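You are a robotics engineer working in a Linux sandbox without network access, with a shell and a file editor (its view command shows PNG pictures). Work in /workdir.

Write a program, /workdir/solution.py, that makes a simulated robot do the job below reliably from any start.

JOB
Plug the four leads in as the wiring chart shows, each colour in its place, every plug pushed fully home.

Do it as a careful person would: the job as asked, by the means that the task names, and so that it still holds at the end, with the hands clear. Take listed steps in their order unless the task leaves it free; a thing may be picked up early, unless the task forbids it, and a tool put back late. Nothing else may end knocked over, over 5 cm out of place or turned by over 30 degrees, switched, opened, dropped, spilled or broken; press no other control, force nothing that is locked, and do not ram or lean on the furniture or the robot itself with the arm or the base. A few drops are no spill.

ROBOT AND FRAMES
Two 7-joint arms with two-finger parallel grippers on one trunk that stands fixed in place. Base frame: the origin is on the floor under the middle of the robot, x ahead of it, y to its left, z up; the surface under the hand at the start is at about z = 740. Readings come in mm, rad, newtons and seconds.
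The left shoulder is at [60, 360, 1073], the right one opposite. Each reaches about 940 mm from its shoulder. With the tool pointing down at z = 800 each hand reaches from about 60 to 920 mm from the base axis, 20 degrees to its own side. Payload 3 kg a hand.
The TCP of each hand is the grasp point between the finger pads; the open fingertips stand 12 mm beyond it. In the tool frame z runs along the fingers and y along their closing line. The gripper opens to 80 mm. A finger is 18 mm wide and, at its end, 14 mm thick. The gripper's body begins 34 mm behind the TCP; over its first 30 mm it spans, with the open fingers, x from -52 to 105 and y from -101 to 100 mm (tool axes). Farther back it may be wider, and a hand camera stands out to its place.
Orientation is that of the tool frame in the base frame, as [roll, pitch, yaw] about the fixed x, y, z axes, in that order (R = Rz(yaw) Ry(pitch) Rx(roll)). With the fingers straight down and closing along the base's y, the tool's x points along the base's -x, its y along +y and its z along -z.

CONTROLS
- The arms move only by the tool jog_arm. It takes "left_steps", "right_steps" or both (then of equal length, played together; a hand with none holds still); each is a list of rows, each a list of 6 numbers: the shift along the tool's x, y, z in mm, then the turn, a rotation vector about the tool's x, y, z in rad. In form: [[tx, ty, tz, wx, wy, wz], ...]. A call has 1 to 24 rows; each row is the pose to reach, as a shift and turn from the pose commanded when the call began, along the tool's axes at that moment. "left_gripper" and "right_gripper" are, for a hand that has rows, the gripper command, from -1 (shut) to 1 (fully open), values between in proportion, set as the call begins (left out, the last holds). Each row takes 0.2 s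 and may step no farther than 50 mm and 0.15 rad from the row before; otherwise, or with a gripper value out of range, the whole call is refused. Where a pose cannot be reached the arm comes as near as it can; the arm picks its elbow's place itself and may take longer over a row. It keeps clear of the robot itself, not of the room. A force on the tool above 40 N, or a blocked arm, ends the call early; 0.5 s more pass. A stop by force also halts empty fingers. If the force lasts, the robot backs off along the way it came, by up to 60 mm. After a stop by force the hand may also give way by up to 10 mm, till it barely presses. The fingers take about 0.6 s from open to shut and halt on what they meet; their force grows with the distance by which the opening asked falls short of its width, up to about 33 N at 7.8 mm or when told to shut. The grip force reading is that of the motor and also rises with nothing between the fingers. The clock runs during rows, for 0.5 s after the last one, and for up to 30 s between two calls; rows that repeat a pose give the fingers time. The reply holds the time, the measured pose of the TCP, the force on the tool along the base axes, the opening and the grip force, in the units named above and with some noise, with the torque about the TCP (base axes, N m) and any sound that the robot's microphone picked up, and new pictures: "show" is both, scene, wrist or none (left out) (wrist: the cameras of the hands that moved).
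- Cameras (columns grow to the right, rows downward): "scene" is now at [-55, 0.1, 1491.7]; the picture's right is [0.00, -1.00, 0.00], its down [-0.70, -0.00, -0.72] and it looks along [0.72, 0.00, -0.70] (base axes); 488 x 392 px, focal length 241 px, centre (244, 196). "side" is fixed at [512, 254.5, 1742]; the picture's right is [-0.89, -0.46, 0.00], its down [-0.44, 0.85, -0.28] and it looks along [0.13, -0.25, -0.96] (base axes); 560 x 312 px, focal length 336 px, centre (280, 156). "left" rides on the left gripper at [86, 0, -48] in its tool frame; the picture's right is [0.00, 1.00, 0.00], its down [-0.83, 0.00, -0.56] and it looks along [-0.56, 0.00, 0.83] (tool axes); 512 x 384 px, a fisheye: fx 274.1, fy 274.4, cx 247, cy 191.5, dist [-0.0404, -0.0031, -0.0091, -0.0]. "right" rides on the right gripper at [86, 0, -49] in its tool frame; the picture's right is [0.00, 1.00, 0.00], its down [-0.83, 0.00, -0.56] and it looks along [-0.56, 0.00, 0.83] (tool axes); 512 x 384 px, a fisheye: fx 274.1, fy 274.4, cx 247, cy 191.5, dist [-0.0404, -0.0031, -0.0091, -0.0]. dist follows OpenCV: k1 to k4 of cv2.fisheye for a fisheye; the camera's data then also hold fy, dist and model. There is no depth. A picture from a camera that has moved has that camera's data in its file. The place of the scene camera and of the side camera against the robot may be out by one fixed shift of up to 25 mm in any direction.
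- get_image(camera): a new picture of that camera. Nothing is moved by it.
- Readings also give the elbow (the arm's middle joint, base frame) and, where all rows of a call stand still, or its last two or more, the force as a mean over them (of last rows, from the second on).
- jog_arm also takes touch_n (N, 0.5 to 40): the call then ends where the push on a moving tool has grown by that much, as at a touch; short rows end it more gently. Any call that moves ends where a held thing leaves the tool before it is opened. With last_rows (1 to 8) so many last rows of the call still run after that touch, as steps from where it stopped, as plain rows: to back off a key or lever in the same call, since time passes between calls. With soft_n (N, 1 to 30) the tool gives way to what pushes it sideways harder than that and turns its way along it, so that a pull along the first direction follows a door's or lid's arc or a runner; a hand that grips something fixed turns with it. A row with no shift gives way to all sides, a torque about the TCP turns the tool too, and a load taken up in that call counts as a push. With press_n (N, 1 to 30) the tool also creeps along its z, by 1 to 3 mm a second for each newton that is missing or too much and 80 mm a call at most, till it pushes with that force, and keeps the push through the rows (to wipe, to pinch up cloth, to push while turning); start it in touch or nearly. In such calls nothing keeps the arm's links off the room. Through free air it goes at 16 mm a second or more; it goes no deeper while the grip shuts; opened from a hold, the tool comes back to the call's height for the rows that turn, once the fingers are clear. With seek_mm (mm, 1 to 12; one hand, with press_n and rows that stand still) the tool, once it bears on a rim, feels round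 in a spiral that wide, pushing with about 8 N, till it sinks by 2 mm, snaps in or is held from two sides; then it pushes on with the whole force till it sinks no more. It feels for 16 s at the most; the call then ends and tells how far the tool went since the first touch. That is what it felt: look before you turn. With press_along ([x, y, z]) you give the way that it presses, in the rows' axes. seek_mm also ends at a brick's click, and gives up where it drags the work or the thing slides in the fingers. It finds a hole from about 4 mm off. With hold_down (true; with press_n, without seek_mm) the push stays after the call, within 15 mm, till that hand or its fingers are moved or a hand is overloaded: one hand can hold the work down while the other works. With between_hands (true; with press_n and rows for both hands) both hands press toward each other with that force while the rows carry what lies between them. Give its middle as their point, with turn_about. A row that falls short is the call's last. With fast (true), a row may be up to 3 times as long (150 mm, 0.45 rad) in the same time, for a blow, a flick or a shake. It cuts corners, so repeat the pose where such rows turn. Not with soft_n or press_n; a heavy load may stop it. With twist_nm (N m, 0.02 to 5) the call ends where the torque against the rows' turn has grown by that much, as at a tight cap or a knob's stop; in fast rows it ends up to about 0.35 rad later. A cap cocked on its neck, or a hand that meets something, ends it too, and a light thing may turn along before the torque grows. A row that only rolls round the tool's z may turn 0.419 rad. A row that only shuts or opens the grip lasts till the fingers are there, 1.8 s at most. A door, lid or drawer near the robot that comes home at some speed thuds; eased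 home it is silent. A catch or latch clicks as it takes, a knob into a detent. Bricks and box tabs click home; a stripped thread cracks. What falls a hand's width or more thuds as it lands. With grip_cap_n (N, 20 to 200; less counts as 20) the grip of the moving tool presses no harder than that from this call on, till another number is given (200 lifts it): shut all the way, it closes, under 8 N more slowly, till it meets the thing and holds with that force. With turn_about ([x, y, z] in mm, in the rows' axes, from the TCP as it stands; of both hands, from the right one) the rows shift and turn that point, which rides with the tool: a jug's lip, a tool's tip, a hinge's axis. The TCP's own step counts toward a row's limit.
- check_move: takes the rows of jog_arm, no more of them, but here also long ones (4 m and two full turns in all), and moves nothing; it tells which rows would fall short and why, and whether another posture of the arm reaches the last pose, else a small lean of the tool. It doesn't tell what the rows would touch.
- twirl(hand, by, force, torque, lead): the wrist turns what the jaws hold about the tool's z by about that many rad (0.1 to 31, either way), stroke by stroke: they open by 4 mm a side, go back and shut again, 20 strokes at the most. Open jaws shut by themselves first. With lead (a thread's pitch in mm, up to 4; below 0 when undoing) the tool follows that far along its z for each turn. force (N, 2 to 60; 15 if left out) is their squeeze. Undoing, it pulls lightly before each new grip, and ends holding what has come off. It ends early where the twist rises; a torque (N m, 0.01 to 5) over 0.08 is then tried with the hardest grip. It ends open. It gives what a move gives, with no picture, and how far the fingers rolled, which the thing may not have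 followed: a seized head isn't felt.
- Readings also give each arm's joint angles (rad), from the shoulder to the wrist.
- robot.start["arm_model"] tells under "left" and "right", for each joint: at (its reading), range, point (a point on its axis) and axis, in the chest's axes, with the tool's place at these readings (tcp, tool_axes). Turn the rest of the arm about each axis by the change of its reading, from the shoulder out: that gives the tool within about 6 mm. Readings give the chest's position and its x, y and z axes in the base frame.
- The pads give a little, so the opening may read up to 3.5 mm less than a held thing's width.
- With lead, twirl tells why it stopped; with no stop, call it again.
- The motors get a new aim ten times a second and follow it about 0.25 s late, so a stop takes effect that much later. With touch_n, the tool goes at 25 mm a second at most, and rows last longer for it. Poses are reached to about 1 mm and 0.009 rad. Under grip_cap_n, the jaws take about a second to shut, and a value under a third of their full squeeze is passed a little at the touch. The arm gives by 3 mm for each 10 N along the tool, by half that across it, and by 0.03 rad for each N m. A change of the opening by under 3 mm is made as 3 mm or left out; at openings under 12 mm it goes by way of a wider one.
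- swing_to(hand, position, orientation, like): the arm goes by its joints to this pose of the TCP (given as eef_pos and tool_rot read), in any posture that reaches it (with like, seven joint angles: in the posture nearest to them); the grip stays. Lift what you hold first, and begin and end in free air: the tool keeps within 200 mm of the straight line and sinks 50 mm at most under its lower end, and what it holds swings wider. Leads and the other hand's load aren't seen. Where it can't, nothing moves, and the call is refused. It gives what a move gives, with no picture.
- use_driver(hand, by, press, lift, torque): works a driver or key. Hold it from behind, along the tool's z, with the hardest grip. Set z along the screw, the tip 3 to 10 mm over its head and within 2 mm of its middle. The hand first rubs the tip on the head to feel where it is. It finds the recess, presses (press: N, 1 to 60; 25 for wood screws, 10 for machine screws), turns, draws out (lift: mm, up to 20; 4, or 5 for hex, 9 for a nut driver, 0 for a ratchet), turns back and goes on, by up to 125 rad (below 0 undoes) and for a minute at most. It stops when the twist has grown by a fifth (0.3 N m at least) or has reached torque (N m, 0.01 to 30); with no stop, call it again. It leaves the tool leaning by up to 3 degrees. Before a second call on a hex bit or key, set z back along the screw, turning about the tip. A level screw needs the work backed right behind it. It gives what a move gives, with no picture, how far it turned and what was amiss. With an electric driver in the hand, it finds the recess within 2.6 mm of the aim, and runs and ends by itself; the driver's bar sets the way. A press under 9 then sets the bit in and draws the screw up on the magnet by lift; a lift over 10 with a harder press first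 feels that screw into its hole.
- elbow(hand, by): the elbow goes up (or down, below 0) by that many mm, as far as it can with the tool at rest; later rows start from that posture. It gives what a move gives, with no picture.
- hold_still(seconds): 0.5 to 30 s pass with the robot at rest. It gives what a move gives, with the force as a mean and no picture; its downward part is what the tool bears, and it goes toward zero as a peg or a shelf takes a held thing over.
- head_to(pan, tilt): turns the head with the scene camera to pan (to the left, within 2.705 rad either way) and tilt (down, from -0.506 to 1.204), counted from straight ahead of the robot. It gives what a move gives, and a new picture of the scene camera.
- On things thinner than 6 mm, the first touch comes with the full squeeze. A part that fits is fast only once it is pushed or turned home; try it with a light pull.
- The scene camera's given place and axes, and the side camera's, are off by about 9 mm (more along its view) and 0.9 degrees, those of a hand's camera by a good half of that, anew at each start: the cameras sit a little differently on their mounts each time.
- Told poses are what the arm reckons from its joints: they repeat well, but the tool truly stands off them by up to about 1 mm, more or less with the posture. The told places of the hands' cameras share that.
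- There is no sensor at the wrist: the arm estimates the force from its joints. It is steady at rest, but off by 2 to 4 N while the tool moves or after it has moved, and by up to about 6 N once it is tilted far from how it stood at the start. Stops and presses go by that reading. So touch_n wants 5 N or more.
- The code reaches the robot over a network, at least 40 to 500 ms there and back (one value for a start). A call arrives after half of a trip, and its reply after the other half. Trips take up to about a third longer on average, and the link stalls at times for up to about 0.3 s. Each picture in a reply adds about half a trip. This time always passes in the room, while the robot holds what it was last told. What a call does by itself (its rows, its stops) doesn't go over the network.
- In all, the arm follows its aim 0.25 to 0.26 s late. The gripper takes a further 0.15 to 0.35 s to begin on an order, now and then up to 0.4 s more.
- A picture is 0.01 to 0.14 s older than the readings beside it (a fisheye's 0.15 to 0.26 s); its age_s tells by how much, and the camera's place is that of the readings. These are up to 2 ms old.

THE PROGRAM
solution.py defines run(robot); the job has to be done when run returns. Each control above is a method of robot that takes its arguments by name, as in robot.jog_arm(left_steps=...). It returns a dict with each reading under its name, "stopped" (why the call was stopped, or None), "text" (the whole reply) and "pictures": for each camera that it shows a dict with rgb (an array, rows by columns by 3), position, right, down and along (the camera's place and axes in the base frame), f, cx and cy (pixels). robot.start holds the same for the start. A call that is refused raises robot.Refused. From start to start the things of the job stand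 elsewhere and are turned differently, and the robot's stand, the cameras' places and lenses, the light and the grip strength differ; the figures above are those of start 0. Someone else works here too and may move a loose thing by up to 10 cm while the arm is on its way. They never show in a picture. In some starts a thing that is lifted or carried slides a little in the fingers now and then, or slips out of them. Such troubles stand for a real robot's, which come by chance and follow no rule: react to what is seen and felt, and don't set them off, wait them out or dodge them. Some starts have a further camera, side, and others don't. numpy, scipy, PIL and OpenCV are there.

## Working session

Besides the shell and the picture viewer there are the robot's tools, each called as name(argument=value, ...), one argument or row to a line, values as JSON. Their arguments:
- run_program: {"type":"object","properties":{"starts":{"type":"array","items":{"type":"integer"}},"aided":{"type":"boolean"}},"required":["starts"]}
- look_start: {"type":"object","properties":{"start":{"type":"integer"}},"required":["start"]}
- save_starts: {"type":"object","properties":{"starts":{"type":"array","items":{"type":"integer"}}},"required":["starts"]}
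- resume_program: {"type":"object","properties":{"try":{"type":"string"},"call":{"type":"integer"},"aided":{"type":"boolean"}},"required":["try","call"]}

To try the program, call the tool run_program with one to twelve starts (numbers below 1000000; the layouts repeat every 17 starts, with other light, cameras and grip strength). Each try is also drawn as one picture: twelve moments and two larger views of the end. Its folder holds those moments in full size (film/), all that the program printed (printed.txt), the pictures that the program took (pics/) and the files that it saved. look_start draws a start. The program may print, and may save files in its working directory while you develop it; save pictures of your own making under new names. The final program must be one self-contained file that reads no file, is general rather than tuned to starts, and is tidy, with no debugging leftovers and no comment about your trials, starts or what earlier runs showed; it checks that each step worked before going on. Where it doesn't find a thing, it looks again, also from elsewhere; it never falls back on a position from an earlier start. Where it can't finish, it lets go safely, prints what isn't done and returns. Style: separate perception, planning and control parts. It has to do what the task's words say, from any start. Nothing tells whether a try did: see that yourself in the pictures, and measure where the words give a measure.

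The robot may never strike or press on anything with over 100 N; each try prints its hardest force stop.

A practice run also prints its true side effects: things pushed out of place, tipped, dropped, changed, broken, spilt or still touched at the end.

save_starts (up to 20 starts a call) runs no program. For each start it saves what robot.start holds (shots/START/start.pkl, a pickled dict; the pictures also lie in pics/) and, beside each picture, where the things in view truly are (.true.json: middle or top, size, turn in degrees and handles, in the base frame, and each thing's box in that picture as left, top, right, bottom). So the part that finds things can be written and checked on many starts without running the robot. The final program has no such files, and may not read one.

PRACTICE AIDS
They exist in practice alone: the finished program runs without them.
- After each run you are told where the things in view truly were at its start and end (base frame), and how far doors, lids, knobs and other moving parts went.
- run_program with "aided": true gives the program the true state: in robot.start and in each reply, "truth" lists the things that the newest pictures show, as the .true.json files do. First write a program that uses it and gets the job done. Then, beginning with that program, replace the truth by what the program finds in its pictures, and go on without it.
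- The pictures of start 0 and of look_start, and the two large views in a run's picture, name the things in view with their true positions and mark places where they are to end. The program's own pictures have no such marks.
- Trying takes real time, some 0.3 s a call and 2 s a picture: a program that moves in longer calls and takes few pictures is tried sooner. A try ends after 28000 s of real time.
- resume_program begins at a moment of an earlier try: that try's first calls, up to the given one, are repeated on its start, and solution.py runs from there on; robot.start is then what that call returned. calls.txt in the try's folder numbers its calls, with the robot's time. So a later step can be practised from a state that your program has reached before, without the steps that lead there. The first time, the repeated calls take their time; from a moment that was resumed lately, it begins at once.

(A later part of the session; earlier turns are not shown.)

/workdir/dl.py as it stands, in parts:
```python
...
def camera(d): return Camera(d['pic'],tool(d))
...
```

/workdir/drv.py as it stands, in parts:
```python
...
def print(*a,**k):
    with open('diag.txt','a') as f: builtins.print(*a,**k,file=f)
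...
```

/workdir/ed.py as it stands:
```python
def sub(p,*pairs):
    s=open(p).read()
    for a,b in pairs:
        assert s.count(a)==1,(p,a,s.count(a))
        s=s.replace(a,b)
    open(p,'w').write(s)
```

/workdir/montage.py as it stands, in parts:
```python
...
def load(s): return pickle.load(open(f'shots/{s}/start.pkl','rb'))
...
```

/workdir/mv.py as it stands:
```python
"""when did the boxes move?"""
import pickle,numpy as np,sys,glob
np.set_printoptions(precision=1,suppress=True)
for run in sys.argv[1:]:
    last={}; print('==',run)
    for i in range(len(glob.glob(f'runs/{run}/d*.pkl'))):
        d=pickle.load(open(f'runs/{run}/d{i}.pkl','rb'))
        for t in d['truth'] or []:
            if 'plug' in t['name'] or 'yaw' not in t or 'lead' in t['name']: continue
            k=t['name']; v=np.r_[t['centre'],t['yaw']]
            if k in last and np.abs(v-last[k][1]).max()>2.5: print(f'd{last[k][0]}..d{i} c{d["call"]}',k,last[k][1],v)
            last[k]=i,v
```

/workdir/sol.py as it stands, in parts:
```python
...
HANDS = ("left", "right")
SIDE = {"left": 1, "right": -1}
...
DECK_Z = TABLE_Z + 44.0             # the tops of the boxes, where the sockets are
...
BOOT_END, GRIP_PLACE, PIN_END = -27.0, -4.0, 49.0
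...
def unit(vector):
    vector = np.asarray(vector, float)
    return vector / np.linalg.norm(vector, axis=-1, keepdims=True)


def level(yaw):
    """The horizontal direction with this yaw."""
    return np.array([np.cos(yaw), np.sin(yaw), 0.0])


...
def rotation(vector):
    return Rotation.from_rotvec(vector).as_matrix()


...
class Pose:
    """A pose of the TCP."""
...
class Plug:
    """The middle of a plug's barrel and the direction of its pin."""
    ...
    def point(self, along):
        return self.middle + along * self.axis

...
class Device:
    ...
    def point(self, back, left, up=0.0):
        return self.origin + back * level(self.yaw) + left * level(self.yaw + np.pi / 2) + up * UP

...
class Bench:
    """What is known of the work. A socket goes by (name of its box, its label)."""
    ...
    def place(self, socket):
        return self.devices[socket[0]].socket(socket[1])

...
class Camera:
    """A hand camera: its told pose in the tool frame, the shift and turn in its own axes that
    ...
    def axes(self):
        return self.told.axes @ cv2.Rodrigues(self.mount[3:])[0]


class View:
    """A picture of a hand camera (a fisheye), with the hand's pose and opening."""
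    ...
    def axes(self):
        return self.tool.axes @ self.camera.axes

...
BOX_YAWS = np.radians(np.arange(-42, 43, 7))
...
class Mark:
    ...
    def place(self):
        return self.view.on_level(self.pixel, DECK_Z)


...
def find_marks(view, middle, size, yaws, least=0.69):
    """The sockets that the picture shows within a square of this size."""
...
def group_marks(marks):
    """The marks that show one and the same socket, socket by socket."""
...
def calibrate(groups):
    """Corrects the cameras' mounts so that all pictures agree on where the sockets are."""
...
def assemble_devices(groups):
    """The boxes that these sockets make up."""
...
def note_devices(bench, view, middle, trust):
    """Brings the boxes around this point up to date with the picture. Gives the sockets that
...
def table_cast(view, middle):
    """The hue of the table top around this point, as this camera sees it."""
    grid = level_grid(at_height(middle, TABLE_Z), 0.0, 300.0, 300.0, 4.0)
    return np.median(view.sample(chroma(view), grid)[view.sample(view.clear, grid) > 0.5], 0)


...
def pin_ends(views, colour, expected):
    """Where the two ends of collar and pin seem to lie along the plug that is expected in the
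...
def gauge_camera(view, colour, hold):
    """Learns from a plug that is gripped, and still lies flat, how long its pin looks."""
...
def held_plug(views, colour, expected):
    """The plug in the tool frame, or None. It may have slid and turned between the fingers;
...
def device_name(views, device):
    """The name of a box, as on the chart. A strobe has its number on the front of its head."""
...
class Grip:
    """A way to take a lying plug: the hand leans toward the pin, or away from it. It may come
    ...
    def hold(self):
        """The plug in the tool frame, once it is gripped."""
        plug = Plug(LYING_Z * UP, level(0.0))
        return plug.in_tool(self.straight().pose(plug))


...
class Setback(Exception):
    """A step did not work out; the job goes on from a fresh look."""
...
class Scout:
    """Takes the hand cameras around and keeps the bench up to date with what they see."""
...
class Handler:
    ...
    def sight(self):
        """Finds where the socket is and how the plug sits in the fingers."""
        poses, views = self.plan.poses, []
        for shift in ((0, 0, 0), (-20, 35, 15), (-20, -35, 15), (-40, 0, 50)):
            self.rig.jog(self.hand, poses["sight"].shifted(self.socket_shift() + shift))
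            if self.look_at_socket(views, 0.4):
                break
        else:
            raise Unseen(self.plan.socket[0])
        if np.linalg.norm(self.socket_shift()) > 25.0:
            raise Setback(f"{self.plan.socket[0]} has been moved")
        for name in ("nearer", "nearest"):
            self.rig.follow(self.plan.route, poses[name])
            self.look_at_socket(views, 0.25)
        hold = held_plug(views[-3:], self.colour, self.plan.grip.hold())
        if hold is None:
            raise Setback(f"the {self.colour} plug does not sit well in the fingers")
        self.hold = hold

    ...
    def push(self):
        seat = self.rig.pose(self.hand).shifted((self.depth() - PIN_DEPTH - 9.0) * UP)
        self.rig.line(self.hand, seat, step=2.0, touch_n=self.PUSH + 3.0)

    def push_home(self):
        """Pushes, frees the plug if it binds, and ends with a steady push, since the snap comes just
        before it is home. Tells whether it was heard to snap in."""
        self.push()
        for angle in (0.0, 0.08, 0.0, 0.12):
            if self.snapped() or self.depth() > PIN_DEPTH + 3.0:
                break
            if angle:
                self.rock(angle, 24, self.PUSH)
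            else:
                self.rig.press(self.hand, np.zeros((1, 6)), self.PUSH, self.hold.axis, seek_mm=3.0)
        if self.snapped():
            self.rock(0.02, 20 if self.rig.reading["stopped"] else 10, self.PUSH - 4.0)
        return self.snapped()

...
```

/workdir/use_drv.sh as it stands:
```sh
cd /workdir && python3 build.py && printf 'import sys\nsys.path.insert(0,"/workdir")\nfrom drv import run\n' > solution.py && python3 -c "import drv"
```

```bash
cd /workdir && python3 mv.py 029_start49240 029_start39920 029_start30600 $(cd runs; ls -d 026_* 025_* 2>/dev/null); cat runs/028_start49240/printed.txt; ls runs/028_start49240/pics | grep png | tr '\n' ' '
```

```text
== 029_start49240
== 029_start39920
== 029_start30600
== 025_start10729
== 025_start11731
== 025_start12737
== 025_start1701
== 025_start2703
== 025_start3709
== 025_start4711
== 025_start5713
== 025_start6717
== 025_start7719
== 025_start8721
== 025_start9723
== 026_start207
== 026_start209
d64..d85 c454 foot switch [779. 427. 768. -83.] [779. 431. 768. -88.]
d68..d85 c454 strobe controller [744. 272. 762. -85.] [746. 313. 762. -94.]
d84..d85 c454 second strobe [778. -96. 799. -91.] [ 647.  124.  813. -115.]
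d84..d85 c454 first strobe [751.  73. 799. -89.] [ 803.  101.  819. -105.]
d84..d87 c460 third strobe [ 752. -283.  799.  -91.] [ 705. -197.  799. -134.]
d192..d193 c817 second strobe [ 647.  124.  813. -115.] [ 647.  116.  813. -116.]
d196..d197 c826 strobe controller [746. 313. 762. -93.] [739. 302. 762. -85.]
== 026_start210
== 026_start212
== 026_start214
== 026_start216
Setback: the GREEN plug does not go into STROBE 2 LINK
Setback: the BLUE plug lies otherwise than was thought
Setback: the fingers missed the RED plug
All leads are plugged in as the chart shows.
000_left.png 000_right.png 000_scene.png 000_side.png 005_right.png 007_right.png 012_right.png 016_right.png 018_right.png 025_left.png 028_left.png 033_left.png 037_left.png 040_left.png 042_left.png 045_left.png 049_left.png 051_left.png 060_left.png 075_left.png 077_left.png 080_left.png 089_left.png 091_left.png 094_left.png 102_left.png 104_left.png 106_left.png 142_left.png 144_left.png 146_left.png 154_left.png 166_left.png 168_left.png 170_left.png 178_left.png 182_left.png 189_right.png 191_right.png 210_right.png 212_right.png 214_right.png 228_right.png 230_right.png 232_right.png 240_right.png 246_right.png 248_right.png 256_right.png 271_right.png 273_right.png 275_right.png 283_right.png 288_right.png 294_left.png 297_left.png 299_left.png 301_left.png 319_left.png 325_right.png 327_right.png 330_right.png 332_right.png 345_right.png 347_right.png 349_right.png 357_right.png 365_left.png 368_left.png 375_left.png 403_left.png 405_left.png 407_left.png 414_left.png 420_left.png 422_left.png 424_left.png 437_left.png 439_left.png 441_left.png 449_left.png 459_right.png 461_right.png 486_right.png 489_right.png 491_right.png 498_right.png 510_right.png 512_right.png 514_right.png 523_right.png 530_right.png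 537_left.png 539_left.png 556_left.png 559_left.png 561_left.png 573_left.png 575_left.png 577_left.png 591_left.png 593_left.png 595_left.png 602_left.png 607_left.png 610_left.png 613_left.png 616_left.png 
```

```bash
cd /workdir && python3 -c "
from PIL import Image
import glob
fs=['060_left','075_left','080_left','089_left','094_left','102_left','106_left','142_left','146_left']
ims=[Image.open(f'runs/028_start49240/pics/{f}.png') for f in fs]
W=Image.new('RGB',(512*3,384*3))
for i,m in enumerate(ims): W.paste(m,(512*(i%3),384*(i//3)))
W.save('v/a.png')"; awk '{printf "%s:%s:%s  ", $1,$2,substr($4,1,3)} NR%12==0{print ""}' runs/028_start49240/calls.txt | sed -n 4,12p
```

```text
37:75.9:get  38:77.8:jog  39:78.0:get  40:80.1:jog  41:81.8:jog  42:83.1:jog  43:84.0:jog  44:87.3:jog  45:88.6:jog  46:88.9:get  47:90.9:jog  48:92.2:swi  
49:93.5:swi  50:96.2:swi  51:98.8:swi  52:100.7:swi  53:102.9:hol  54:104.1:swi  55:105.4:swi  56:106.5:swi  57:107.4:jog  58:107.7:get  59:109.3:swi  60:109.6:get  
61:111.1:swi  62:111.3:get  63:113.5:swi  64:115.9:jog  65:133.2:jog  66:134.2:jog  67:136.1:jog  68:138.4:jog  69:138.7:get  70:140.2:swi  71:140.5:get  72:142.1:swi  
73:142.3:get  74:144.3:swi  75:146.5:jog  76:163.9:jog  77:164.8:jog  78:166.7:jog  79:169.1:jog  80:169.3:get  81:170.7:swi  82:170.9:get  83:172.4:swi  84:172.7:get  
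85:174.9:swi  86:176.2:swi  87:179.0:jog  88:182.5:jog  89:199.4:jog  90:204.9:jog  91:214.3:jog  92:219.8:jog  93:220.8:jog  94:224.5:jog  95:226.3:swi  96:227.9:swi  
97:229.2:swi  98:230.5:swi  99:232.2:swi  100:234.8:swi  101:237.4:swi  102:238.9:swi  103:240.3:swi  104:241.2:jog  105:242.1:jog  106:243.7:jog  107:246.5:jog  108:247.6:jog  
109:248.6:jog  110:251.2:swi  111:253.7:swi  112:255.3:jog  113:255.5:get  114:258.5:swi  115:258.7:get  116:260.8:jog  117:261.0:get  118:262.9:jog  119:264.4:jog  120:265.8:jog  
121:266.6:jog  122:269.9:jog  123:271.2:jog  124:271.4:get  125:273.3:jog  126:274.7:swi  127:275.8:swi  128:278.4:swi  129:279.8:swi  130:282.0:hol  131:283.2:swi  132:284.5:swi  
133:285.6:swi  134:286.5:jog  135:286.8:get  136:288.2:swi  137:288.4:get  138:289.9:swi  139:290.2:get  140:292.3:swi  141:295.0:jog  142:298.5:jog  143:302.1:jog  144:303.8:jog  
```

View /workdir/v/a.png

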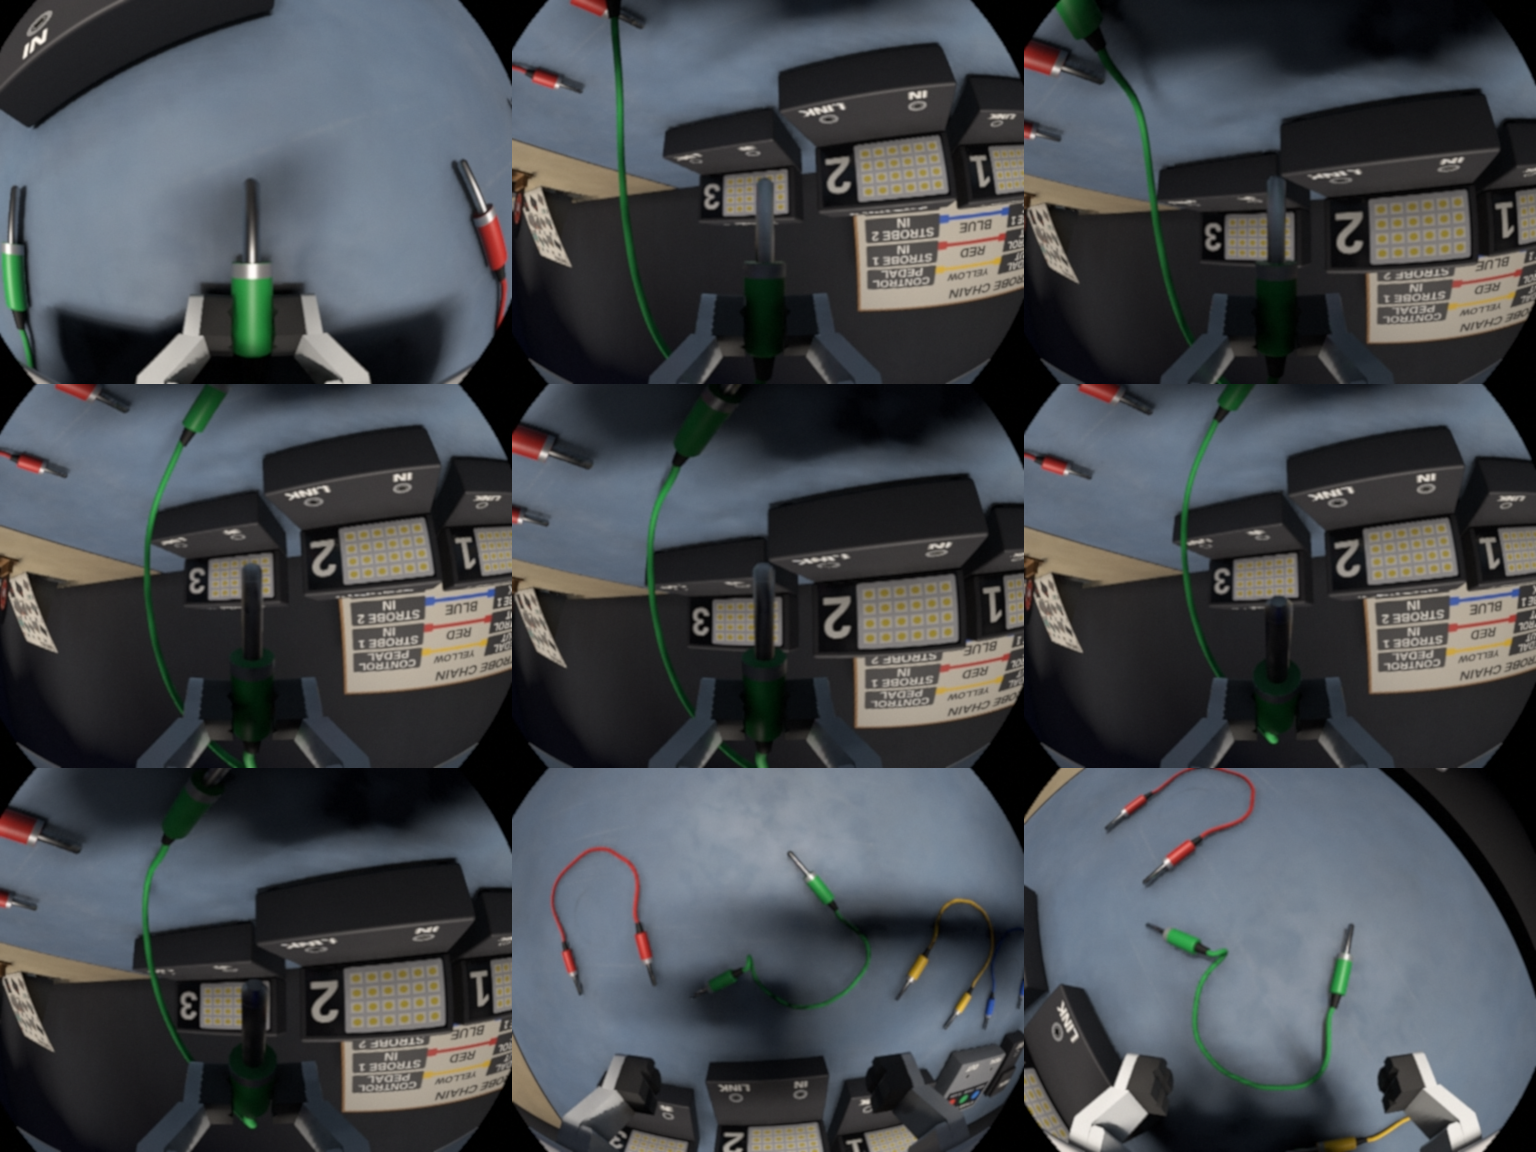

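```bash
cd /workdir && cat > un.py <<'EOF'
"""views from the pictures of an unaided run (start.pkl from an aided run of the same start)"""
import json,pickle,glob,numpy as np
from PIL import Image
from sol import *
np.set_printoptions(precision=2,suppress=True,linewidth=150)
class Un:
    def __init__(s,run,aided):
        s.R=f'runs/{run}/pics/'; s.start=st=pickle.load(open(f'runs/{aided}/start.pkl','rb'))
        s.cams={h:Camera(st['pictures'][h],Pose(np.array(st[f'{h}_eef_pos']),Rotation.from_euler('xyz',st[f'{h}_tool_rot']).as_matrix())) for h in HANDS}
        s.names=[f.split('/')[-1][:-4] for f in sorted(glob.glob(s.R+'*.png')) if '/000_' not in f]
    def view(s,n,w=80.):
        n=next(x for x in s.names if int(x[:3])==n); cam=s.cams[n[4:]]
        p=json.load(open(s.R+f'{n}.json')); p['rgb']=np.array(Image.open(s.R+f'{n}.png').convert('RGB'))
        A=np.column_stack([p['right'],p['down'],p['along']]); ax=Rotation.from_matrix(A@cam.told.axes.T).as_matrix()
        return View(p,cam,Pose(np.array(p['position'])-ax@cam.told.position,ax),w)
    def survey(s):
        views=[s.view(int(n[:3])) for n in s.names[:10]]; marks=[]; b=Bench()
        for v,(hand,(x,y,*_)) in zip(views,itertools.product(HANDS[::-1],Scout.SURVEY)):
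            t=np.array([x,SIDE[hand]*y,DECK_Z])
            if v.camera.cast is None: v.camera.cast=table_cast(v,t-60*level(0.))
            marks+=find_marks(v,np.array([770.,t[1],0]),640.,BOX_YAWS)
        g=group_marks(marks); calibrate(g)
        b.devices={device_name(views,d):d for d in assemble_devices(g)}
        return b
EOF
cat > t_un.py <<'EOF'
from un import *
u=Un('028_start49240','029_start49240'); b=u.survey(); S=('STROBE 2','LINK')
print({h:c.mount for h,c in u.cams.items()}); print(pickle.load(open('runs/029_start49240/mounts.pkl','rb')))
print('survey',b.place(S))
gauge_camera(u.view(60,13.2),'GREEN',Grip().hold()); print(u.cams['left'].pin_excess)
for ns in ((75,77,80),(89,91,94),(102,104,106),(166,168,170)):
    vs=[u.view(n,13.2) for n in ns]
    for v,t in zip(vs,(.4,.25,.25)):
        seen=note_devices(b,v,b.place(S),t); print('  ',seen,b.place(S))
    h=held_plug(vs,'GREEN',Grip().hold()); print(ns,pin_ends(vs,'GREEN',Grip().hold()),h and (np.degrees(np.arctan2(h.axis[0],h.axis[2])),h.middle))
EOF
python3 t_un.py; sed -n '/^def note_devices/,/^def /p' parts/p2b_sockets.py; sed -n '/^def move_device/,/^def /p' parts/p2b_sockets.py; grep -h "enter calls" runs/02[3-9]_*/diag.txt | awk '{print $3,$4}' | sort | uniq -c
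```

```text
{'left': array([-0.95, -4.05,  8.79,  0.  , -0.  ,  0.  ]), 'right': array([-0.04, -4.34, 13.67, -0.01,  0.  , -0.01])}
{'left': array([-0.08, -3.15,  8.44,  0.01, -0.  ,  0.  ]), 'right': array([ 0.04, -3.14, 13.92, -0.01, -0.  , -0.01])}
survey [ 695.11 -196.42  784.  ]
[np.float64(0.18431935432646362)]
   {('STROBE 2', 'LINK'): Mark(label='LINK', view=<sol.View object at 0x7fec06de0aa0>, pixel=array([316.31, 118.77]), yaw=np.float64(0.12217304763960307), score=np.float32(0.76504654)), ('STROBE 2', 'IN'): Mark(label='IN', view=<sol.View object at 0x7fec06de0aa0>, pixel=array([405.06, 105.53]), yaw=np.float64(0.0), score=np.float32(0.74769795))} [ 695.84 -196.96  784.  ]
   {('STROBE 2', 'IN'): Mark(label='IN', view=<sol.View object at 0x7febeede43d0>, pixel=array([414.11, 133.78]), yaw=np.float64(0.0), score=np.float32(0.72533196)), ('STROBE 2', 'LINK'): Mark(label='LINK', view=<sol.View object at 0x7febeede43d0>, pixel=array([316.72, 146.73]), yaw=np.float64(0.12217304763960307), score=np.float32(0.70051366))} [ 696.04 -197.17  784.  ]
   {} [ 696.04 -197.17  784.  ]
(75, 77, 80) [14.1 50.4] (np.float64(46.38220502925003), array([-2.48,  0.  ,  8.48]))
   {('STROBE 2', 'LINK'): Mark(label='LINK', view=<sol.View object at 0x7febeedcdcc0>, pixel=array([313.19, 117.72]), yaw=np.float64(0.12217304763960307), score=np.float32(0.76972896)), ('STROBE 2', 'IN'): Mark(label='IN', view=<sol.View object at 0x7febeedcdcc0>, pixel=array([401.81, 103.77]), yaw=np.float64(0.0), score=np.float32(0.7614256))} [ 696.27 -197.5   784.  ]
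   {('STROBE 2', 'IN'): Mark(label='IN', view=<sol.View object at 0x7febeed3ef90>, pixel=array([412.95, 133.45]), yaw=np.float64(0.0), score=np.float32(0.7305836)), ('STROBE 2', 'LINK'): Mark(label='LINK', view=<sol.View object at 0x7febeed3ef90>, pixel=array([315.04, 146.44]), yaw=np.float64(0.12217304763960307), score=np.float32(0.7103694))} [ 696.27 -197.59  784.  ]
   {} [ 696.27 -197.59  784.  ]
(89, 91, 94) [ 7.8  46.94] (np.float64(57.39694177349051), array([-4.98,  0.  ,  5.91]))
   {('STROBE 2', 'LINK'): Mark(label='LINK', view=<sol.View object at 0x7febef07fd80>, pixel=array([313.23, 118.58]), yaw=np.float64(0.12217304763960307), score=np.float32(0.74958706)), ('STROBE 2', 'IN'): Mark(label='IN', view=<sol.View object at 0x7febef07fd80>, pixel=array([401.54, 104.51]), yaw=np.float64(0.0), score=np.float32(0.74515426))} [ 696.28 -198.03  784.  ]
   {('STROBE 2', 'IN'): Mark(label='IN', view=<sol.View object at 0x7febef07f8b0>, pixel=array([412.89, 133.51]), yaw=np.float64(0.0), score=np.float32(0.72893983)), ('STROBE 2', 'LINK'): Mark(label='LINK', view=<sol.View object at 0x7febef07f8b0>, pixel=array([315.27, 146.52]), yaw=np.float64(0.12217304763960307), score=np.float32(0.71608746))} [ 696.42 -197.86  784.  ]
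   {} [ 696.42 -197.86  784.  ]
(102, 104, 106) [ 7.66 38.04] (np.float64(26.3704427286691), array([-7.49,  0.  ,  1.63]))
   {('STROBE 2', 'LINK'): Mark(label='LINK', view=<sol.View object at 0x7febeedf25d0>, pixel=array([315.54, 119.24]), yaw=np.float64(0.12217304763960307), score=np.float32(0.750055)), ('STROBE 2', 'IN'): Mark(label='IN', view=<sol.View object at 0x7febeedf25d0>, pixel=array([404.17, 106.  ]), yaw=np.float64(0.12217304763960307), score=np.float32(0.7364883))} [ 696.43 -197.83  784.  ]
   {('STROBE 2', 'IN'): Mark(label='IN', view=<sol.View object at 0x7febeedf27b0>, pixel=array([414.05, 133.93]), yaw=np.float64(0.0), score=np.float32(0.7221705)), ('STROBE 2', 'LINK'): Mark(label='LINK', view=<sol.View object at 0x7febeedf27b0>, pixel=array([316.25, 146.83]), yaw=np.float64(0.12217304763960307), score=np.float32(0.71617806))} [ 696.51 -197.72  784.  ]
   {} [ 696.51 -197.72  784.  ]
(166, 168, 170) [16.42 51.86] (np.float64(44.25941076322776), array([-1.33,  0.  ,  9.88]))
def note_devices(bench, view, middle, trust):
    """Brings the boxes around this point up to date with the picture. Gives the sockets that
    it shows. A box that has stayed is only drawn toward its sighting, by the share trust."""
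    sightings = {}
    for mark in find_marks(view, middle, 380.0, BOX_YAWS):
        alike = [(name, mark.label) for name, device in bench.devices.items()
                 if mark.label in KINDS[device.kind].labels]
        socket = min(alike, key=lambda socket: flat_distance(bench.place(socket), mark.place))
        blur = 15.0 if socket in bench.plugged else 0.0     # a plug hides the socket's ring
        steep = unit(view.position - mark.place)[2] > 0.3
        if steep and blur <= flat_distance(bench.place(socket), mark.place) < 125.0:
            sightings.setdefault(socket, mark)
    for name, device in bench.devices.items():
        marks = [sightings[name, label] for label in KINDS[device.kind].labels if (name, label) in sightings]
        shifts = [mark.place - device.socket(mark.label) for mark in marks]
        if marks and min(np.linalg.norm(shifts, axis=1)) > 8.0:
            move_device(device, marks)
        elif marks:
            device.origin = device.origin + trust * min(shifts, key=np.linalg.norm)
    return sightings
def move_device(device, marks):
    """Puts a box where these marks of it are, which come from left to right."""
    if len(marks) == 2:
        device.yaw = yaw_of(marks[0].place - marks[1].place) - np.pi / 2
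    elif abs(marks[0].yaw - device.yaw) > 0.1:
        device.yaw = marks[0].yaw
    device.origin = device.origin + marks[0].place - device.socket(marks[0].label)


def note_devices(bench, view, middle, trust):
      4 3 False
     78 3 True
      2 4 False
      8 4 True
      2 6 True
```

```bash
cd /workdir && python3 - <<'EOF'
from ed import sub
sub('parts/p7_job.py',
 ("        if hold is None:\n            raise Setback(f\"the {self.colour} plug does not sit well","        if hold is None or hold.axis @ self.hold.axis < np.cos(0.3):\n            raise Setback(f\"the {self.colour} plug does not sit well"),
 ('''        """Pushes, frees the plug if it binds, and ends with a steady push, since the snap comes just
        before it is home. Tells whether it was heard to snap in."""''','''        """Pushes, frees the plug if it binds, and ends with a steady push. Tells whether it was
        heard to snap in."""'''))
EOF
cat > drvb.py <<'EOF'
"""aided driver with the plug's tilt misjudged, so that it binds"""
import drv
from drv import *
import sol
HP=sol.held_plug; rng=np.random.default_rng(1)
def hp(views,colour,expected):
    h=HP(views,colour,expected)
    if h is None: return h
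    ax=rotation([rng.choice([-1,1])*0.03,rng.choice([-1,1])*0.07,0])@h.axis; ax[1]*=0; ax=unit(ax)
    return Plug(h.point(PIN_END)-PIN_END*ax,ax)
sol.held_plug=hp
EOF
bash use_drv.sh; sed -i 's/from drv import run/import drvb\nfrom drv import run/' solution.py; cat solution.py
```

```text
import sys
sys.path.insert(0,"/workdir")
import drvb
from drv import run
```

run_program(
  starts=[12,13,14,15,16,4],
  aided=true,
)

```text
start 12: the program ran to its end; ended at 860 s after 440 calls; force stops 0; side effects: none; picture: runs/031_start12/film.png
truly, at the start (base frame, mm): yellow lead middle [508.0, 25.0, 743.0]; yellow plug middle [582.0, 111.0, 747.0], turned -73.0 degrees; yellow plug middle [618.0, -4.0, 747.0], turned -73.0 degrees; red lead middle [446.0, -316.0, 743.0]; red plug middle [517.0, -229.0, 747.0], turned -71.0 degrees; red plug middle [556.0, -342.0, 747.0], turned -71.0 degrees; blue lead middle [475.0, 285.0, 743.0]; blue plug middle [585.0, 310.0, 747.0], turned -109.0 degrees; blue plug middle [545.0, 196.0, 747.0], turned -109.0 degrees; green lead middle [483.0, -129.0, 743.0]; green plug middle [575.0, -63.0, 747.0], turned -86.0 degrees; green plug middle [583.0, -183.0, 747.0], turned -86.0 degrees; second strobe middle [749.0, -168.0, 799.0], turned -102.0 degrees; third strobe middle [757.0, -359.0, 799.0], turned -99.0 degrees; foot switch middle [785.0, 375.0, 768.0], turned -82.0 degrees; strobe controller middle [783.0, 218.0, 762.0], turned -90.0 degrees
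truly, at the end (base frame, mm): yellow lead middle [741.0, 302.0, 887.0]; yellow plug middle [741.0, 257.0, 792.0], turned 140.0 degrees; yellow plug middle [742.0, 369.0, 792.0], turned 55.0 degrees; red lead middle [735.0, 89.0, 833.0]; red plug middle [741.0, 178.0, 792.0], turned 162.0 degrees; red plug middle [732.0, 60.0, 792.0], turned 71.0 degrees; blue lead middle [712.0, -99.0, 826.0]; blue plug middle [733.0, -20.0, 792.0], turned 123.0 degrees; blue plug middle [715.0, -120.0, 792.0], turned 59.0 degrees; green lead middle [710.0, -265.0, 888.0]; green plug middle [721.0, -312.0, 792.0], turned 135.0 degrees; green plug middle [699.0, -198.0, 792.0], turned 64.0 degrees
All leads are plugged in as the chart shows.
DONE 8 t 859.4 calls 439 pics 83

start 13: the program ran to its end; ended at 1057 s after 479 calls; force stops 2, the hardest at 40 N; side effects: none; picture: runs/031_start13/film.png
truly, at the start (base frame, mm): yellow lead middle [482.0, 270.0, 743.0]; yellow plug middle [595.0, 265.0, 747.0], turned -125.0 degrees; yellow plug middle [526.0, 166.0, 747.0], turned -125.0 degrees; red lead middle [468.0, -173.0, 743.0]; red plug middle [572.0, -130.0, 747.0], turned -99.0 degrees; red plug middle [553.0, -248.0, 747.0], turned -99.0 degrees; blue lead middle [469.0, 419.0, 743.0]; blue plug middle [576.0, 455.0, 747.0], turned -103.0 degrees; blue plug middle [548.0, 339.0, 747.0], turned -103.0 degrees; green lead middle [447.0, -25.0, 743.0]; green plug middle [501.0, 75.0, 747.0], turned -60.0 degrees; green plug middle [560.0, -30.0, 747.0], turned -60.0 degrees; second strobe middle [742.0, -65.0, 799.0], turned -91.0 degrees; third strobe middle [786.0, -240.0, 799.0], turned -86.0 degrees; first strobe middle [758.0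, 115.0, 799.0], turned -101.0 degrees; strobe controller middle [743.0, 318.0, 762.0], turned -91.0 degrees
truly, at the end (base frame, mm): yellow lead middle [729.0, 391.0, 885.0]; yellow plug middle [701.0, 358.0, 792.0], turned 116.0 degrees; yellow plug middle [728.0, 450.0, 792.0], turned 59.0 degrees; red lead middle [703.0, 188.0, 832.0]; red plug middle [700.0, 278.0, 792.0], turned 123.0 degrees; red plug middle [724.0, 163.0, 792.0], turned 76.0 degrees; blue lead middle [706.0, 61.0, 828.0]; blue plug middle [709.0, 84.0, 792.0], turned 123.0 degrees; blue plug middle [698.0, -24.0, 792.0], turned 18.0 degrees; green lead middle [700.0, -126.0, 838.0]; green plug middle [698.0, -104.0, 792.0], turned 123.0 degrees; green plug middle [741.0, -204.0, 792.0], turned 83.0 degrees
All leads are plugged in as the chart shows.
DONE 8 t 1056.3 calls 478 pics 87

start 14: the program ran to its end; ended at 850 s after 471 calls; force stops 1, the hardest at 40 N; side effects: none; picture: runs/031_start14/film.png
truly, at the start (base frame, mm): yellow lead middle [568.0, 178.0, 743.0]; yellow plug middle [677.0, 207.0, 747.0], turned -107.0 degrees; yellow plug middle [642.0, 92.0, 747.0], turned -107.0 degrees; red lead middle [519.0, -242.0, 743.0]; red plug middle [631.0, -254.0, 747.0], turned -128.0 degrees; red plug middle [557.0, -348.0, 747.0], turned -128.0 degrees; blue lead middle [580.0, 373.0, 743.0]; blue plug middle [670.0, 442.0, 747.0], turned -85.0 degrees; blue plug middle [681.0, 322.0, 747.0], turned -85.0 degrees; green lead middle [549.0, -117.0, 743.0]; green plug middle [640.0, -50.0, 747.0], turned -86.0 degrees; green plug middle [648.0, -170.0, 747.0], turned -86.0 degrees; second strobe middle [813.0, -114.0, 799.0], turned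 -91.0 degrees; third strobe middle [829.0, -298.0, 799.0], turned -83.0 degrees
truly, at the end (base frame, mm): yellow lead middle [775.0, 351.0, 887.0]; yellow plug middle [787.0, 304.0, 792.0], turned 152.0 degrees; yellow plug middle [765.0, 420.0, 792.0], turned 58.0 degrees; red lead middle [778.0, 180.0, 888.0]; red plug middle [758.0, 116.0, 792.0], turned 105.0 degrees; red plug middle [793.0, 224.0, 792.0], turned 41.0 degrees; blue lead middle [765.0, 14.0, 835.0]; blue plug middle [763.0, 36.0, 792.0], turned 119.0 degrees; blue plug middle [771.0, -73.0, 792.0], turned 49.0 degrees; green lead middle [765.0, -180.0, 829.0]; green plug middle [770.0, -153.0, 792.0], turned 121.0 degrees; green plug middle [782.0, -266.0, 792.0], turned 76.0 degrees
All leads are plugged in as the chart shows.
DONE 8 t 849.5 calls 470 pics 86

start 15: the program ran to its end; ended at 690 s after 399 calls; force stops 1, the hardest at 40 N; side effects: none; picture: runs/031_start15/film.png
truly, at the start (base frame, mm): yellow lead middle [527.0, 1.0, 743.0]; yellow plug middle [626.0, 54.0, 747.0], turned -94.0 degrees; yellow plug middle [618.0, -66.0, 747.0], turned -94.0 degrees; red lead middle [448.0, -357.0, 743.0]; red plug middle [520.0, -270.0, 747.0], turned -72.0 degrees; red plug middle [557.0, -384.0, 747.0], turned -72.0 degrees; blue lead middle [532.0, 255.0, 743.0]; blue plug middle [602.0, 344.0, 747.0], turned -71.0 degrees; blue plug middle [642.0, 231.0, 747.0], turned -70.0 degrees; green lead middle [551.0, -160.0, 743.0]; green plug middle [655.0, -115.0, 747.0], turned -99.0 degrees; green plug middle [637.0, -234.0, 747.0], turned -99.0 degrees; foot switch middle [814.0, 317.0, 768.0], turned -82.0 degrees; strobe controller middle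 [812.0, 172.0, 762.0], turned -89.0 degrees; second strobe middle [798.0, -219.0, 799.0], turned -93.0 degrees; first strobe middle [798.0, -30.0, 799.0], turned -96.0 degrees
truly, at the end (base frame, mm): yellow lead middle [772.0, 252.0, 888.0]; yellow plug middle [769.0, 212.0, 792.0], turned 160.0 degrees; yellow plug middle [772.0, 312.0, 792.0], turned 47.0 degrees; red lead middle [772.0, 84.0, 886.0]; red plug middle [759.0, 14.0, 792.0], turned 106.0 degrees; red plug middle [769.0, 132.0, 792.0], turned 38.0 degrees; blue lead middle [755.0, -129.0, 888.0]; blue plug middle [757.0, -177.0, 792.0], turned 149.0 degrees; blue plug middle [751.0, -65.0, 792.0], turned 60.0 degrees; green lead middle [762.0, -287.0, 831.0]; green plug middle [754.0, -257.0, 792.0], turned 128.0 degrees; green plug middle [786.0, -371.0, 792.0], turned 43.0 degrees
All leads are plugged in as the chart shows.
DONE 8 t 689.4 calls 398 pics 75

start 16: the program ran to its end; ended at 761 s after 385 calls; force stops 0; side effects: none; picture: runs/031_start16/film.png
truly, at the start (base frame, mm): yellow lead middle [543.0, 189.0, 745.0]; yellow plug middle [651.0, 210.0, 747.0], turned -111.0 degrees; yellow plug middle [614.0, 101.0, 747.0], turned -110.0 degrees; red lead middle [560.0, -155.0, 743.0]; red plug middle [672.0, -138.0, 747.0], turned -113.0 degrees; red plug middle [624.0, -248.0, 747.0], turned -113.0 degrees; blue lead middle [629.0, 551.0, 743.0]; blue plug middle [741.0, 564.0, 747.0], turned -115.0 degrees; blue plug middle [690.0, 456.0, 747.0], turned -115.0 degrees; green lead middle [500.0, 112.0, 743.0]; green plug middle [605.0, 155.0, 747.0], turned -99.0 degrees; green plug middle [585.0, 38.0, 747.0], turned -99.0 degrees; second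 strobe middle [823.0, -62.0, 799.0], turned -87.0 degrees; strobe controller middle [800.0, 318.0, 762.0], turned -90.0 degrees; third strobe middle [852.0, -257.0, 799.0], turned -105.0 degrees; foot switch middle [830.0, 466.0, 768.0], turned -87.0 degrees
truly, at the end (base frame, mm): yellow lead middle [775.0, 401.0, 888.0]; yellow plug middle [758.0, 358.0, 792.0], turned 123.0 degrees; yellow plug middle [788.0, 464.0, 792.0], turned 51.0 degrees; red lead middle [757.0, 227.0, 888.0]; red plug middle [753.0, 159.0, 792.0], turned 129.0 degrees; red plug middle [758.0, 278.0, 792.0], turned 31.0 degrees; blue lead middle [791.0, 22.0, 886.0]; blue plug middle [778.0, -25.0, 792.0], turned 130.0 degrees; blue plug middle [768.0, 80.0, 792.0], turned 87.0 degrees; green lead middle [805.0, -164.0, 888.0]; green plug middle [821.0, -207.0, 792.0], turned 162.0 degrees; green plug middle [782.0, -105.0, 792.0], turned 71.0 degrees
All leads are plugged in as the chart shows.
DONE 8 t 760.7 calls 384 pics 76

start 4: the program ran to its end; ended at 771 s after 449 calls; force stops 2, the hardest at 40 N; side effects: none; picture: runs/031_start4/film.png
truly, at the start (base frame, mm): yellow lead middle [451.0, 165.0, 743.0]; yellow plug middle [563.0, 157.0, 747.0], turned -126.0 degrees; yellow plug middle [493.0, 60.0, 747.0], turned -126.0 degrees; red lead middle [440.0, -388.0, 743.0]; red plug middle [505.0, -296.0, 747.0], turned -68.0 degrees; red plug middle [551.0, -407.0, 747.0], turned -68.0 degrees; blue lead middle [476.0, 362.0, 743.0]; blue plug middle [589.0, 358.0, 747.0], turned -124.0 degrees; blue plug middle [522.0, 258.0, 747.0], turned -124.0 degrees; green lead middle [411.0, -131.0, 743.0]; green plug middle [504.0, -65.0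, 747.0], turned -87.0 degrees; green plug middle [511.0, -185.0, 747.0], turned -87.0 degrees; second strobe middle [745.0, -171.0, 799.0], turned -86.0 degrees; first strobe middle [745.0, 16.0, 799.0], turned -96.0 degrees; third strobe middle [778.0, -348.0, 799.0], turned -89.0 degrees; foot switch middle [732.0, 358.0, 768.0], turned -92.0 degrees
truly, at the end (base frame, mm): yellow lead middle [698.0, 275.0, 833.0]; yellow plug middle [689.0, 360.0, 792.0], turned 102.0 degrees; yellow plug middle [720.0, 259.0, 792.0], turned 66.0 degrees; red lead middle [711.0, 151.0, 837.0]; red plug middle [725.0, 179.0, 792.0], turned 113.0 degrees; red plug middle [707.0, 60.0, 792.0], turned 40.0 degrees; blue lead middle [691.0, -49.0, 825.0]; blue plug middle [698.0, -19.0, 792.0], turned 122.0 degrees; blue plug middle [700.0, -134.0, 792.0], turned 54.0 degrees; green lead middle [704.0, -232.0, 833.0]; green plug middle [706.0, -214.0, 792.0], turned 139.0 degrees; green plug middle [735.0, -308.0, 792.0], turned 74.0 degrees
All leads are plugged in as the chart shows.
DONE 8 t 771.2 calls 448 pics 81
```

```bash
cd /workdir && grep -h "push\|Setback\|enter" runs/031_*/diag.txt | grep -v "calls 2 True" | cut -c1-120; grep -h heights runs/031_*/diag.txt; python3 mv.py $(cd runs; ls -d 031_*); grep -h -A1 "'seek_mm': 3.0" runs/031_*/log.txt | sed 's/q=\[[^]]*\]//' | cut -c1-210 | head -60
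```

```text
   push [c159 d34] from 7.5 to 30.5 calls 3 True [-3.2  2.2 20.9]
   enter calls 4 True depth 6.1
   push [c199 d41] from 6.1 to 30.1 calls 3 True [-5.4 -2.5 21.5]
   push [c239 d48] from 7.4 to 39.2 calls 2 False [-2.  0.  2.]
   push [c311 d59] from 7.8 to 29.8 calls 3 True [-4.1 -1.9 22. ]
   push [c415 d77] from 8.0 to 30.5 calls 3 True [-6.  -3.4 18.9]
   enter calls 3 True depth 7.1
   push [c137 d27] from 7.1 to 28.5 calls 4 True [ 0.7  7.3 20.7]
   push [c178 d34] from 7.5 to 28.3 calls 3 True [-2.1 -2.  20.3]
   enter calls 3 True depth 7.9
   push [c237 d44] from 7.9 to 29.0 calls 4 True [-2.2 -0.8  3. ]
   enter calls 3 True depth 17.0
   enter calls 3 True depth 17.6
   enter calls 3 True depth 17.1
   enter calls 4 True depth 8.0
   push [c151 d30] from 8.0 to 29.9 calls 3 True [-3.   0.5 -0.7]
   push [c211 d39] from 7.7 to 28.7 calls 3 True [-3.4  0.1 21.2]
   enter calls 3 True depth 8.7
   enter calls 3 True depth 16.1
   push [c311 d56] from 16.1 to 29.1 calls 3 True [-6.5 -4.2 19.5]
   enter calls 3 True depth 17.6
   push [c449 d80] from 7.1 to 28.7 calls 3 True [-1.7  1.  21.1]
   enter calls 3 True depth 17.2
   push [c162 d31] from 9.1 to 32.4 calls 3 True [-9.2  7.  22. ]
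   push [c201 d38] from 7.8 to 33.1 calls 3 True [2.2 1.2 0.8]
   push [c239 d45] from 9.1 to 36.2 calls 3 True [-6.9 -1.6 19. ]
   push [c271 d52] from 9.0 to 36.1 calls 3 True [-5.   3.6 20.9]
   push [c377 d69] from 9.1 to 37.0 calls 3 True [-5.4  3.2 21.9]
   enter calls 3 True depth 15.5
   enter calls 3 True depth 9.0
   push [c165 d34] from 9.0 to 30.4 calls 3 True [-6.  -5.5 20.7]
   enter calls 3 True depth 6.8
   push [c242 d48] from 6.8 to 29.3 calls 3 True [-2.   2.3 19.6]
   push [c279 d55] from 9.3 to 30.3 calls 3 True [-5.2 -1.6 21.7]
   enter calls 3 True depth 9.8
   push [c362 d70] from 9.8 to 28.1 calls 3 True [-2.   6.4 22.1]
   enter calls 4 True depth 17.0
   enter calls 3 True depth 8.8
   push [c173 d33] from 9.2 to 30.7 calls 3 True [-5.2  1.2 18.9]
   push [c281 d50] from 8.6 to 29.8 calls 3 True [-4.2 -3.5 20.4]
   push [c424 d75] from 9.0 to 30.2 calls 3 True [-0.9 -2.1 19.8]
heights [1.7, 1.8, 1.7, 1.2, 2.5, 0.8, 0.7, 1.7, 1.2, 0.7, 1.2, 0.6, 0.7, 0.6, -1.2, 1.3, 0.5]
heights [0.8, 3.1, 1.1, 1.9, 1.7, 1.6, 1.9, 1.3, 1.7, 0.5, 1.0, 2.6, 2.8, 1.4, 1.7, 2.6]
heights [0.7, 2.4, 1.7, 1.2, 1.6, 1.7, 1.2, 1.6, 0.8, 1.0, 1.0, 1.5, 1.7, 1.1, 0.3, 1.6]
heights [0.2, 0.6, -0.5, 0.6, 0.1, -0.1, 0.8, 0.1, 0.8, 0.8, 0.7, 0.8, 1.3, 0.7, 1.5, 1.6]
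heights [0.8, 2.4, 0.6, 1.9, 1.9, 0.9, 2.4, 2.4, 1.7, 1.6, 0.3, 0.8, 1.9, 1.3, 0.6, 4.1]
heights [0.8, 1.1, -0.4, 1.1, 0.5, -0.6, 0.2, 0.2, 1.1, 2.2, 1.7, 1.5, -5.2, 1.8, 2.1, 0.2]
== 031_start12
== 031_start13
== 031_start14
== 031_start15
== 031_start16
== 031_start4
158 jog_arm l t=323.9 p=[725.5, 62.8, 812.3] F=[-2.0, 1.1, 1.9] w=13.3   {'press_n': 25.0, 'seek_mm': 3.0} ['the left tool went since the first touch: [-4.0, 1.9, -21.0]', 'heard: snap', 'stopped in row 1 (left
159 jog_arm l t=328.7 p=[726.0, 62.4, 812.0] F=[-3.2, 2.2, 20.9] w=13.3   {'press_n': 21.0} 
--
198 jog_arm r t=404.1 p=[736.2, 175.3, 805.8] F=[-1.0, -0.1, 3.0] w=13.6   {'press_n': 25.0, 'seek_mm': 3.0} ['the right tool went since the first touch: [3.7, 2.9, -21.2]', 'heard: snap', 'stopped in row 1 (ri
199 jog_arm r t=408.9 p=[736.7, 175.5, 805.5] F=[-5.4, -2.5, 21.5] w=13.6   {'press_n': 21.0} 
--
239 jog_arm l t=486.7 p=[694.7, -195.7, 798.8] F=[-2.0, 0.0, 2.0] w=13.6   {'press_n': 25.0, 'seek_mm': 3.0} ['the left tool went since the first touch: [-0.7, 0.6, -6.8]', 'stopped in row 1 (left hand): it san
240 jog_arm l t=487.7 p=[694.7, -195.7, 798.8] F=[-1.3, 0.1, 2.2] w=13.6    
--
310 jog_arm r t=616.0 p=[713.3, -313.3, 808.8] F=[-2.7, -0.9, 4.1] w=13.3   {'press_n': 25.0, 'seek_mm': 3.0} ['the right tool went since the first touch: [-4.5, 0.0, -21.3]', 'heard: snap', 'stopped in row 1 (
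311 jog_arm r t=620.8 p=[713.5, -313.1, 808.5] F=[-4.1, -1.9, 22.0] w=13.3   {'press_n': 21.0} 
--
414 jog_arm r t=805.1 p=[725.6, -20.5, 807.2] F=[-1.6, -1.1, 4.9] w=13.0   {'press_n': 25.0, 'seek_mm': 3.0} ['the right tool went since the first touch: [-4.0, 0.1, -20.7]', 'heard: snap', 'stopped in row 1 (r
415 jog_arm r t=809.9 p=[726.1, -20.2, 807.0] F=[-6.0, -3.4, 18.9] w=13.0   {'press_n': 21.0} 
--
135 jog_arm l t=302.5 p=[692.1, -22.2, 814.6] F=[1.5, 4.2, 4.0] w=13.2   {'press_n': 25.0, 'seek_mm': 3.0} ['the left tool went since the first touch: [4.2, -0.4, -14.7]', 'stopped in row 1 (left hand): the for
136 jog_arm l t=308.2 p=[691.6, -22.7, 809.3] F=[0.4, 9.1, 23.9] w=13.2   {'press_n': 25.0} ['heard: snap']
--
177 jog_arm r t=420.0 p=[691.3, -108.5, 808.1] F=[0.8, 1.3, 0.3] w=12.9   {'press_n': 25.0, 'seek_mm': 3.0} ['the right tool went since the first touch: [-2.8, -1.4, -18.9]', 'heard: snap', 'stopped in row 1 (r
178 jog_arm r t=424.9 p=[691.4, -108.4, 807.8] F=[-2.1, -2.0, 20.3] w=12.9   {'press_n': 21.0} 
--
235 jog_arm r t=535.1 p=[734.4, -209.1, 818.6] F=[3.6, -1.4, 10.1] w=13.2   {'press_n': 25.0, 'seek_mm': 3.0} ['the right tool went since the first touch: [2.3, 2.6, -8.6]', 'the right forearm leant on somethin
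236 jog_arm r t=538.1 p=[735.5, -208.4, 806.5] F=[-1.6, 5.1, -2.5] w=13.2   {'press_n': 25.0} ['the right forearm leant on something, up to 21 N', 'heard: snap', 'stopped in row 11 (right hand): the arm was blo
--
150 jog_arm r t=275.6 p=[775.9, -269.9, 808.0] F=[-0.4, -0.2, 4.7] w=12.9   {'press_n': 25.0, 'seek_mm': 3.0} ['the right tool went since the first touch: [2.4, 1.7, -20.4]', 'heard: snap', 'stopped in row 1 (r
151 jog_arm r t=279.2 p=[776.2, -271.3, 807.2] F=[-3.0, 0.5, -0.7] w=13.3   {'press_n': 21.0} ['stopped in row 14 (right hand): the force on the tool passed its limit at 40 N (the readings are from after the st
--
210 jog_arm l t=384.1 p=[759.0, 423.8, 809.3] F=[2.6, -2.2, 4.7] w=12.9   {'press_n': 25.0, 'seek_mm': 3.0} ['the left tool went since the first touch: [-1.9, 1.3, -17.2]', 'heard: snap', 'stopped in row 1 (lef
211 jog_arm l t=388.8 p=[759.2, 424.0, 809.1] F=[-3.4, 0.1, 21.2] w=12.9   {'press_n': 21.0} 
--
310 jog_arm r t=564.9 p=[756.6, 32.3, 808.9] F=[-0.5, 0.0, 0.3] w=13.3   {'press_n': 25.0, 'seek_mm': 3.0} ['the right tool went since the first touch: [-0.4, -0.5, -5.0]', 'heard: snap', 'stopped in row 1 (rig
311 jog_arm r t=569.6 p=[757.0, 32.6, 808.7] F=[-6.5, -4.2, 19.5] w=13.3   {'press_n': 21.0} 
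--
448 jog_arm l t=807.8 p=[784.5, 225.3, 808.8] F=[3.2, -2.0, 2.8] w=13.3   {'press_n': 25.0, 'seek_mm': 3.0} ['the left tool went since the first touch: [-4.9, 0.5, -21.0]', 'heard: snap', 'stopped in row 1 (lef
449 jog_arm l t=812.5 p=[785.0, 225.2, 808.6] F=[-1.7, 1.0, 21.1] w=13.3   {'press_n': 21.0} 
--
161 jog_arm l t=257.1 p=[745.7, -61.5, 805.5] F=[-2.6, 0.0, -0.3] w=13.6   {'press_n': 25.0, 'seek_mm': 3.0} ['the left tool went since the first touch: [-2.5, 1.8, -19.5]', 'heard: snap', 'stopped in row 1 (le
162 jog_arm l t=261.8 p=[746.3, -62.2, 805.1] F=[-9.2, 7.0, 22.0] w=13.6   {'press_n': 21.0} 
--
200 jog_arm r t=326.1 p=[749.9, -176.1, 806.1] F=[3.2, 1.5, 1.8] w=13.4   {'press_n': 25.0, 'seek_mm': 3.0} ['the right tool went since the first touch: [4.1, -0.9, -22.2]', 'heard: snap', 'stopped in row 1 (ri
201 jog_arm r t=329.7 p=[749.7, -175.8, 805.7] F=[2.2, 1.2, 0.8] w=13.4   {'press_n': 21.0} ['stopped in row 15 (right hand): the force on the tool passed its limit at 40 N (the readings are from after the stop
--
238 jog_arm l t=396.4 p=[766.5, 314.6, 802.0] F=[-2.6, 0.6, 1.2] w=13.6   {'press_n': 25.0, 'seek_mm': 3.0} ['the left tool went since the first touch: [-0.8, 0.2, -4.0]', 'heard: snap', 'stopped in row 1 (left
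239 jog_arm l t=401.1 p=[767.3, 314.7, 801.6] F=[-6.9, -1.6, 19.0] w=13.6   {'press_n': 21.0} 
--
270 jog_arm l t=452.2 p=[762.3, 211.2, 803.2] F=[-0.6, -0.8, -1.2] w=13.6   {'press_n': 25.0, 'seek_mm': 3.0} ['the left tool went since the first touch: [-1.4, 0.5, -2.6]', 'heard: snap', 'stopped in row 1 (le
271 jog_arm l t=456.8 p=[762.5, 211.0, 802.5] F=[-5.0, 3.6, 20.9] w=13.6   {'press_n': 21.0} 
--
376 jog_arm l t=649.9 p=[763.9, 133.0, 801.3] F=[-0.7, 1.1, -0.3] w=13.6   {'press_n': 25.0, 'seek_mm': 3.0} ['the left tool went since the first touch: [-1.5, 0.4, -4.3]', 'heard: snap', 'stopped in row 1 (lef
377 jog_arm l t=654.5 p=[764.4, 132.7, 801.0] F=[-5.4, 3.2, 21.9] w=13.6   {'press_n': 21.0} 
--
164 jog_arm r t=329.0 p=[746.8, 154.4, 808.1] F=[-0.8, -0.6, 0.1] w=13.3   {'press_n': 25.0, 'seek_mm': 3.0} ['the right tool went since the first touch: [-2.5, -2.0, -18.4]', 'heard: snap', 'stopped in row 1 (
165 jog_arm r t=333.9 p=[747.5, 154.7, 807.7] F=[-6.0, -5.5, 20.7] w=13.3   {'press_n': 21.0} 
--
241 jog_arm l t=479.0 p=[776.2, -102.4, 808.8] F=[2.8, 0.2, 2.4] w=12.9   {'press_n': 25.0, 'seek_mm': 3.0} ['the left tool went since the first touch: [-4.7, 1.5, -20.6]', 'heard: snap', 'stopped in row 1 (lef
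242 jog_arm l t=483.9 p=[776.9, -102.7, 808.5] F=[-2.0, 2.3, 19.6] w=12.9   {'press_n': 21.0} 
--
278 jog_arm r t=553.4 p=[813.0, -208.8, 806.5] F=[-3.0, -1.5, 3.5] w=12.9   {'press_n': 25.0, 'seek_mm': 3.0} ['the right tool went since the first touch: [-1.4, -0.9, -13.3]', 'heard: snap', 'stopped in row 1 
279 jog_arm r t=558.3 p=[813.3, -208.6, 806.3] F=[-5.2, -1.6, 21.7] w=12.9   {'press_n': 21.0} 
--
```

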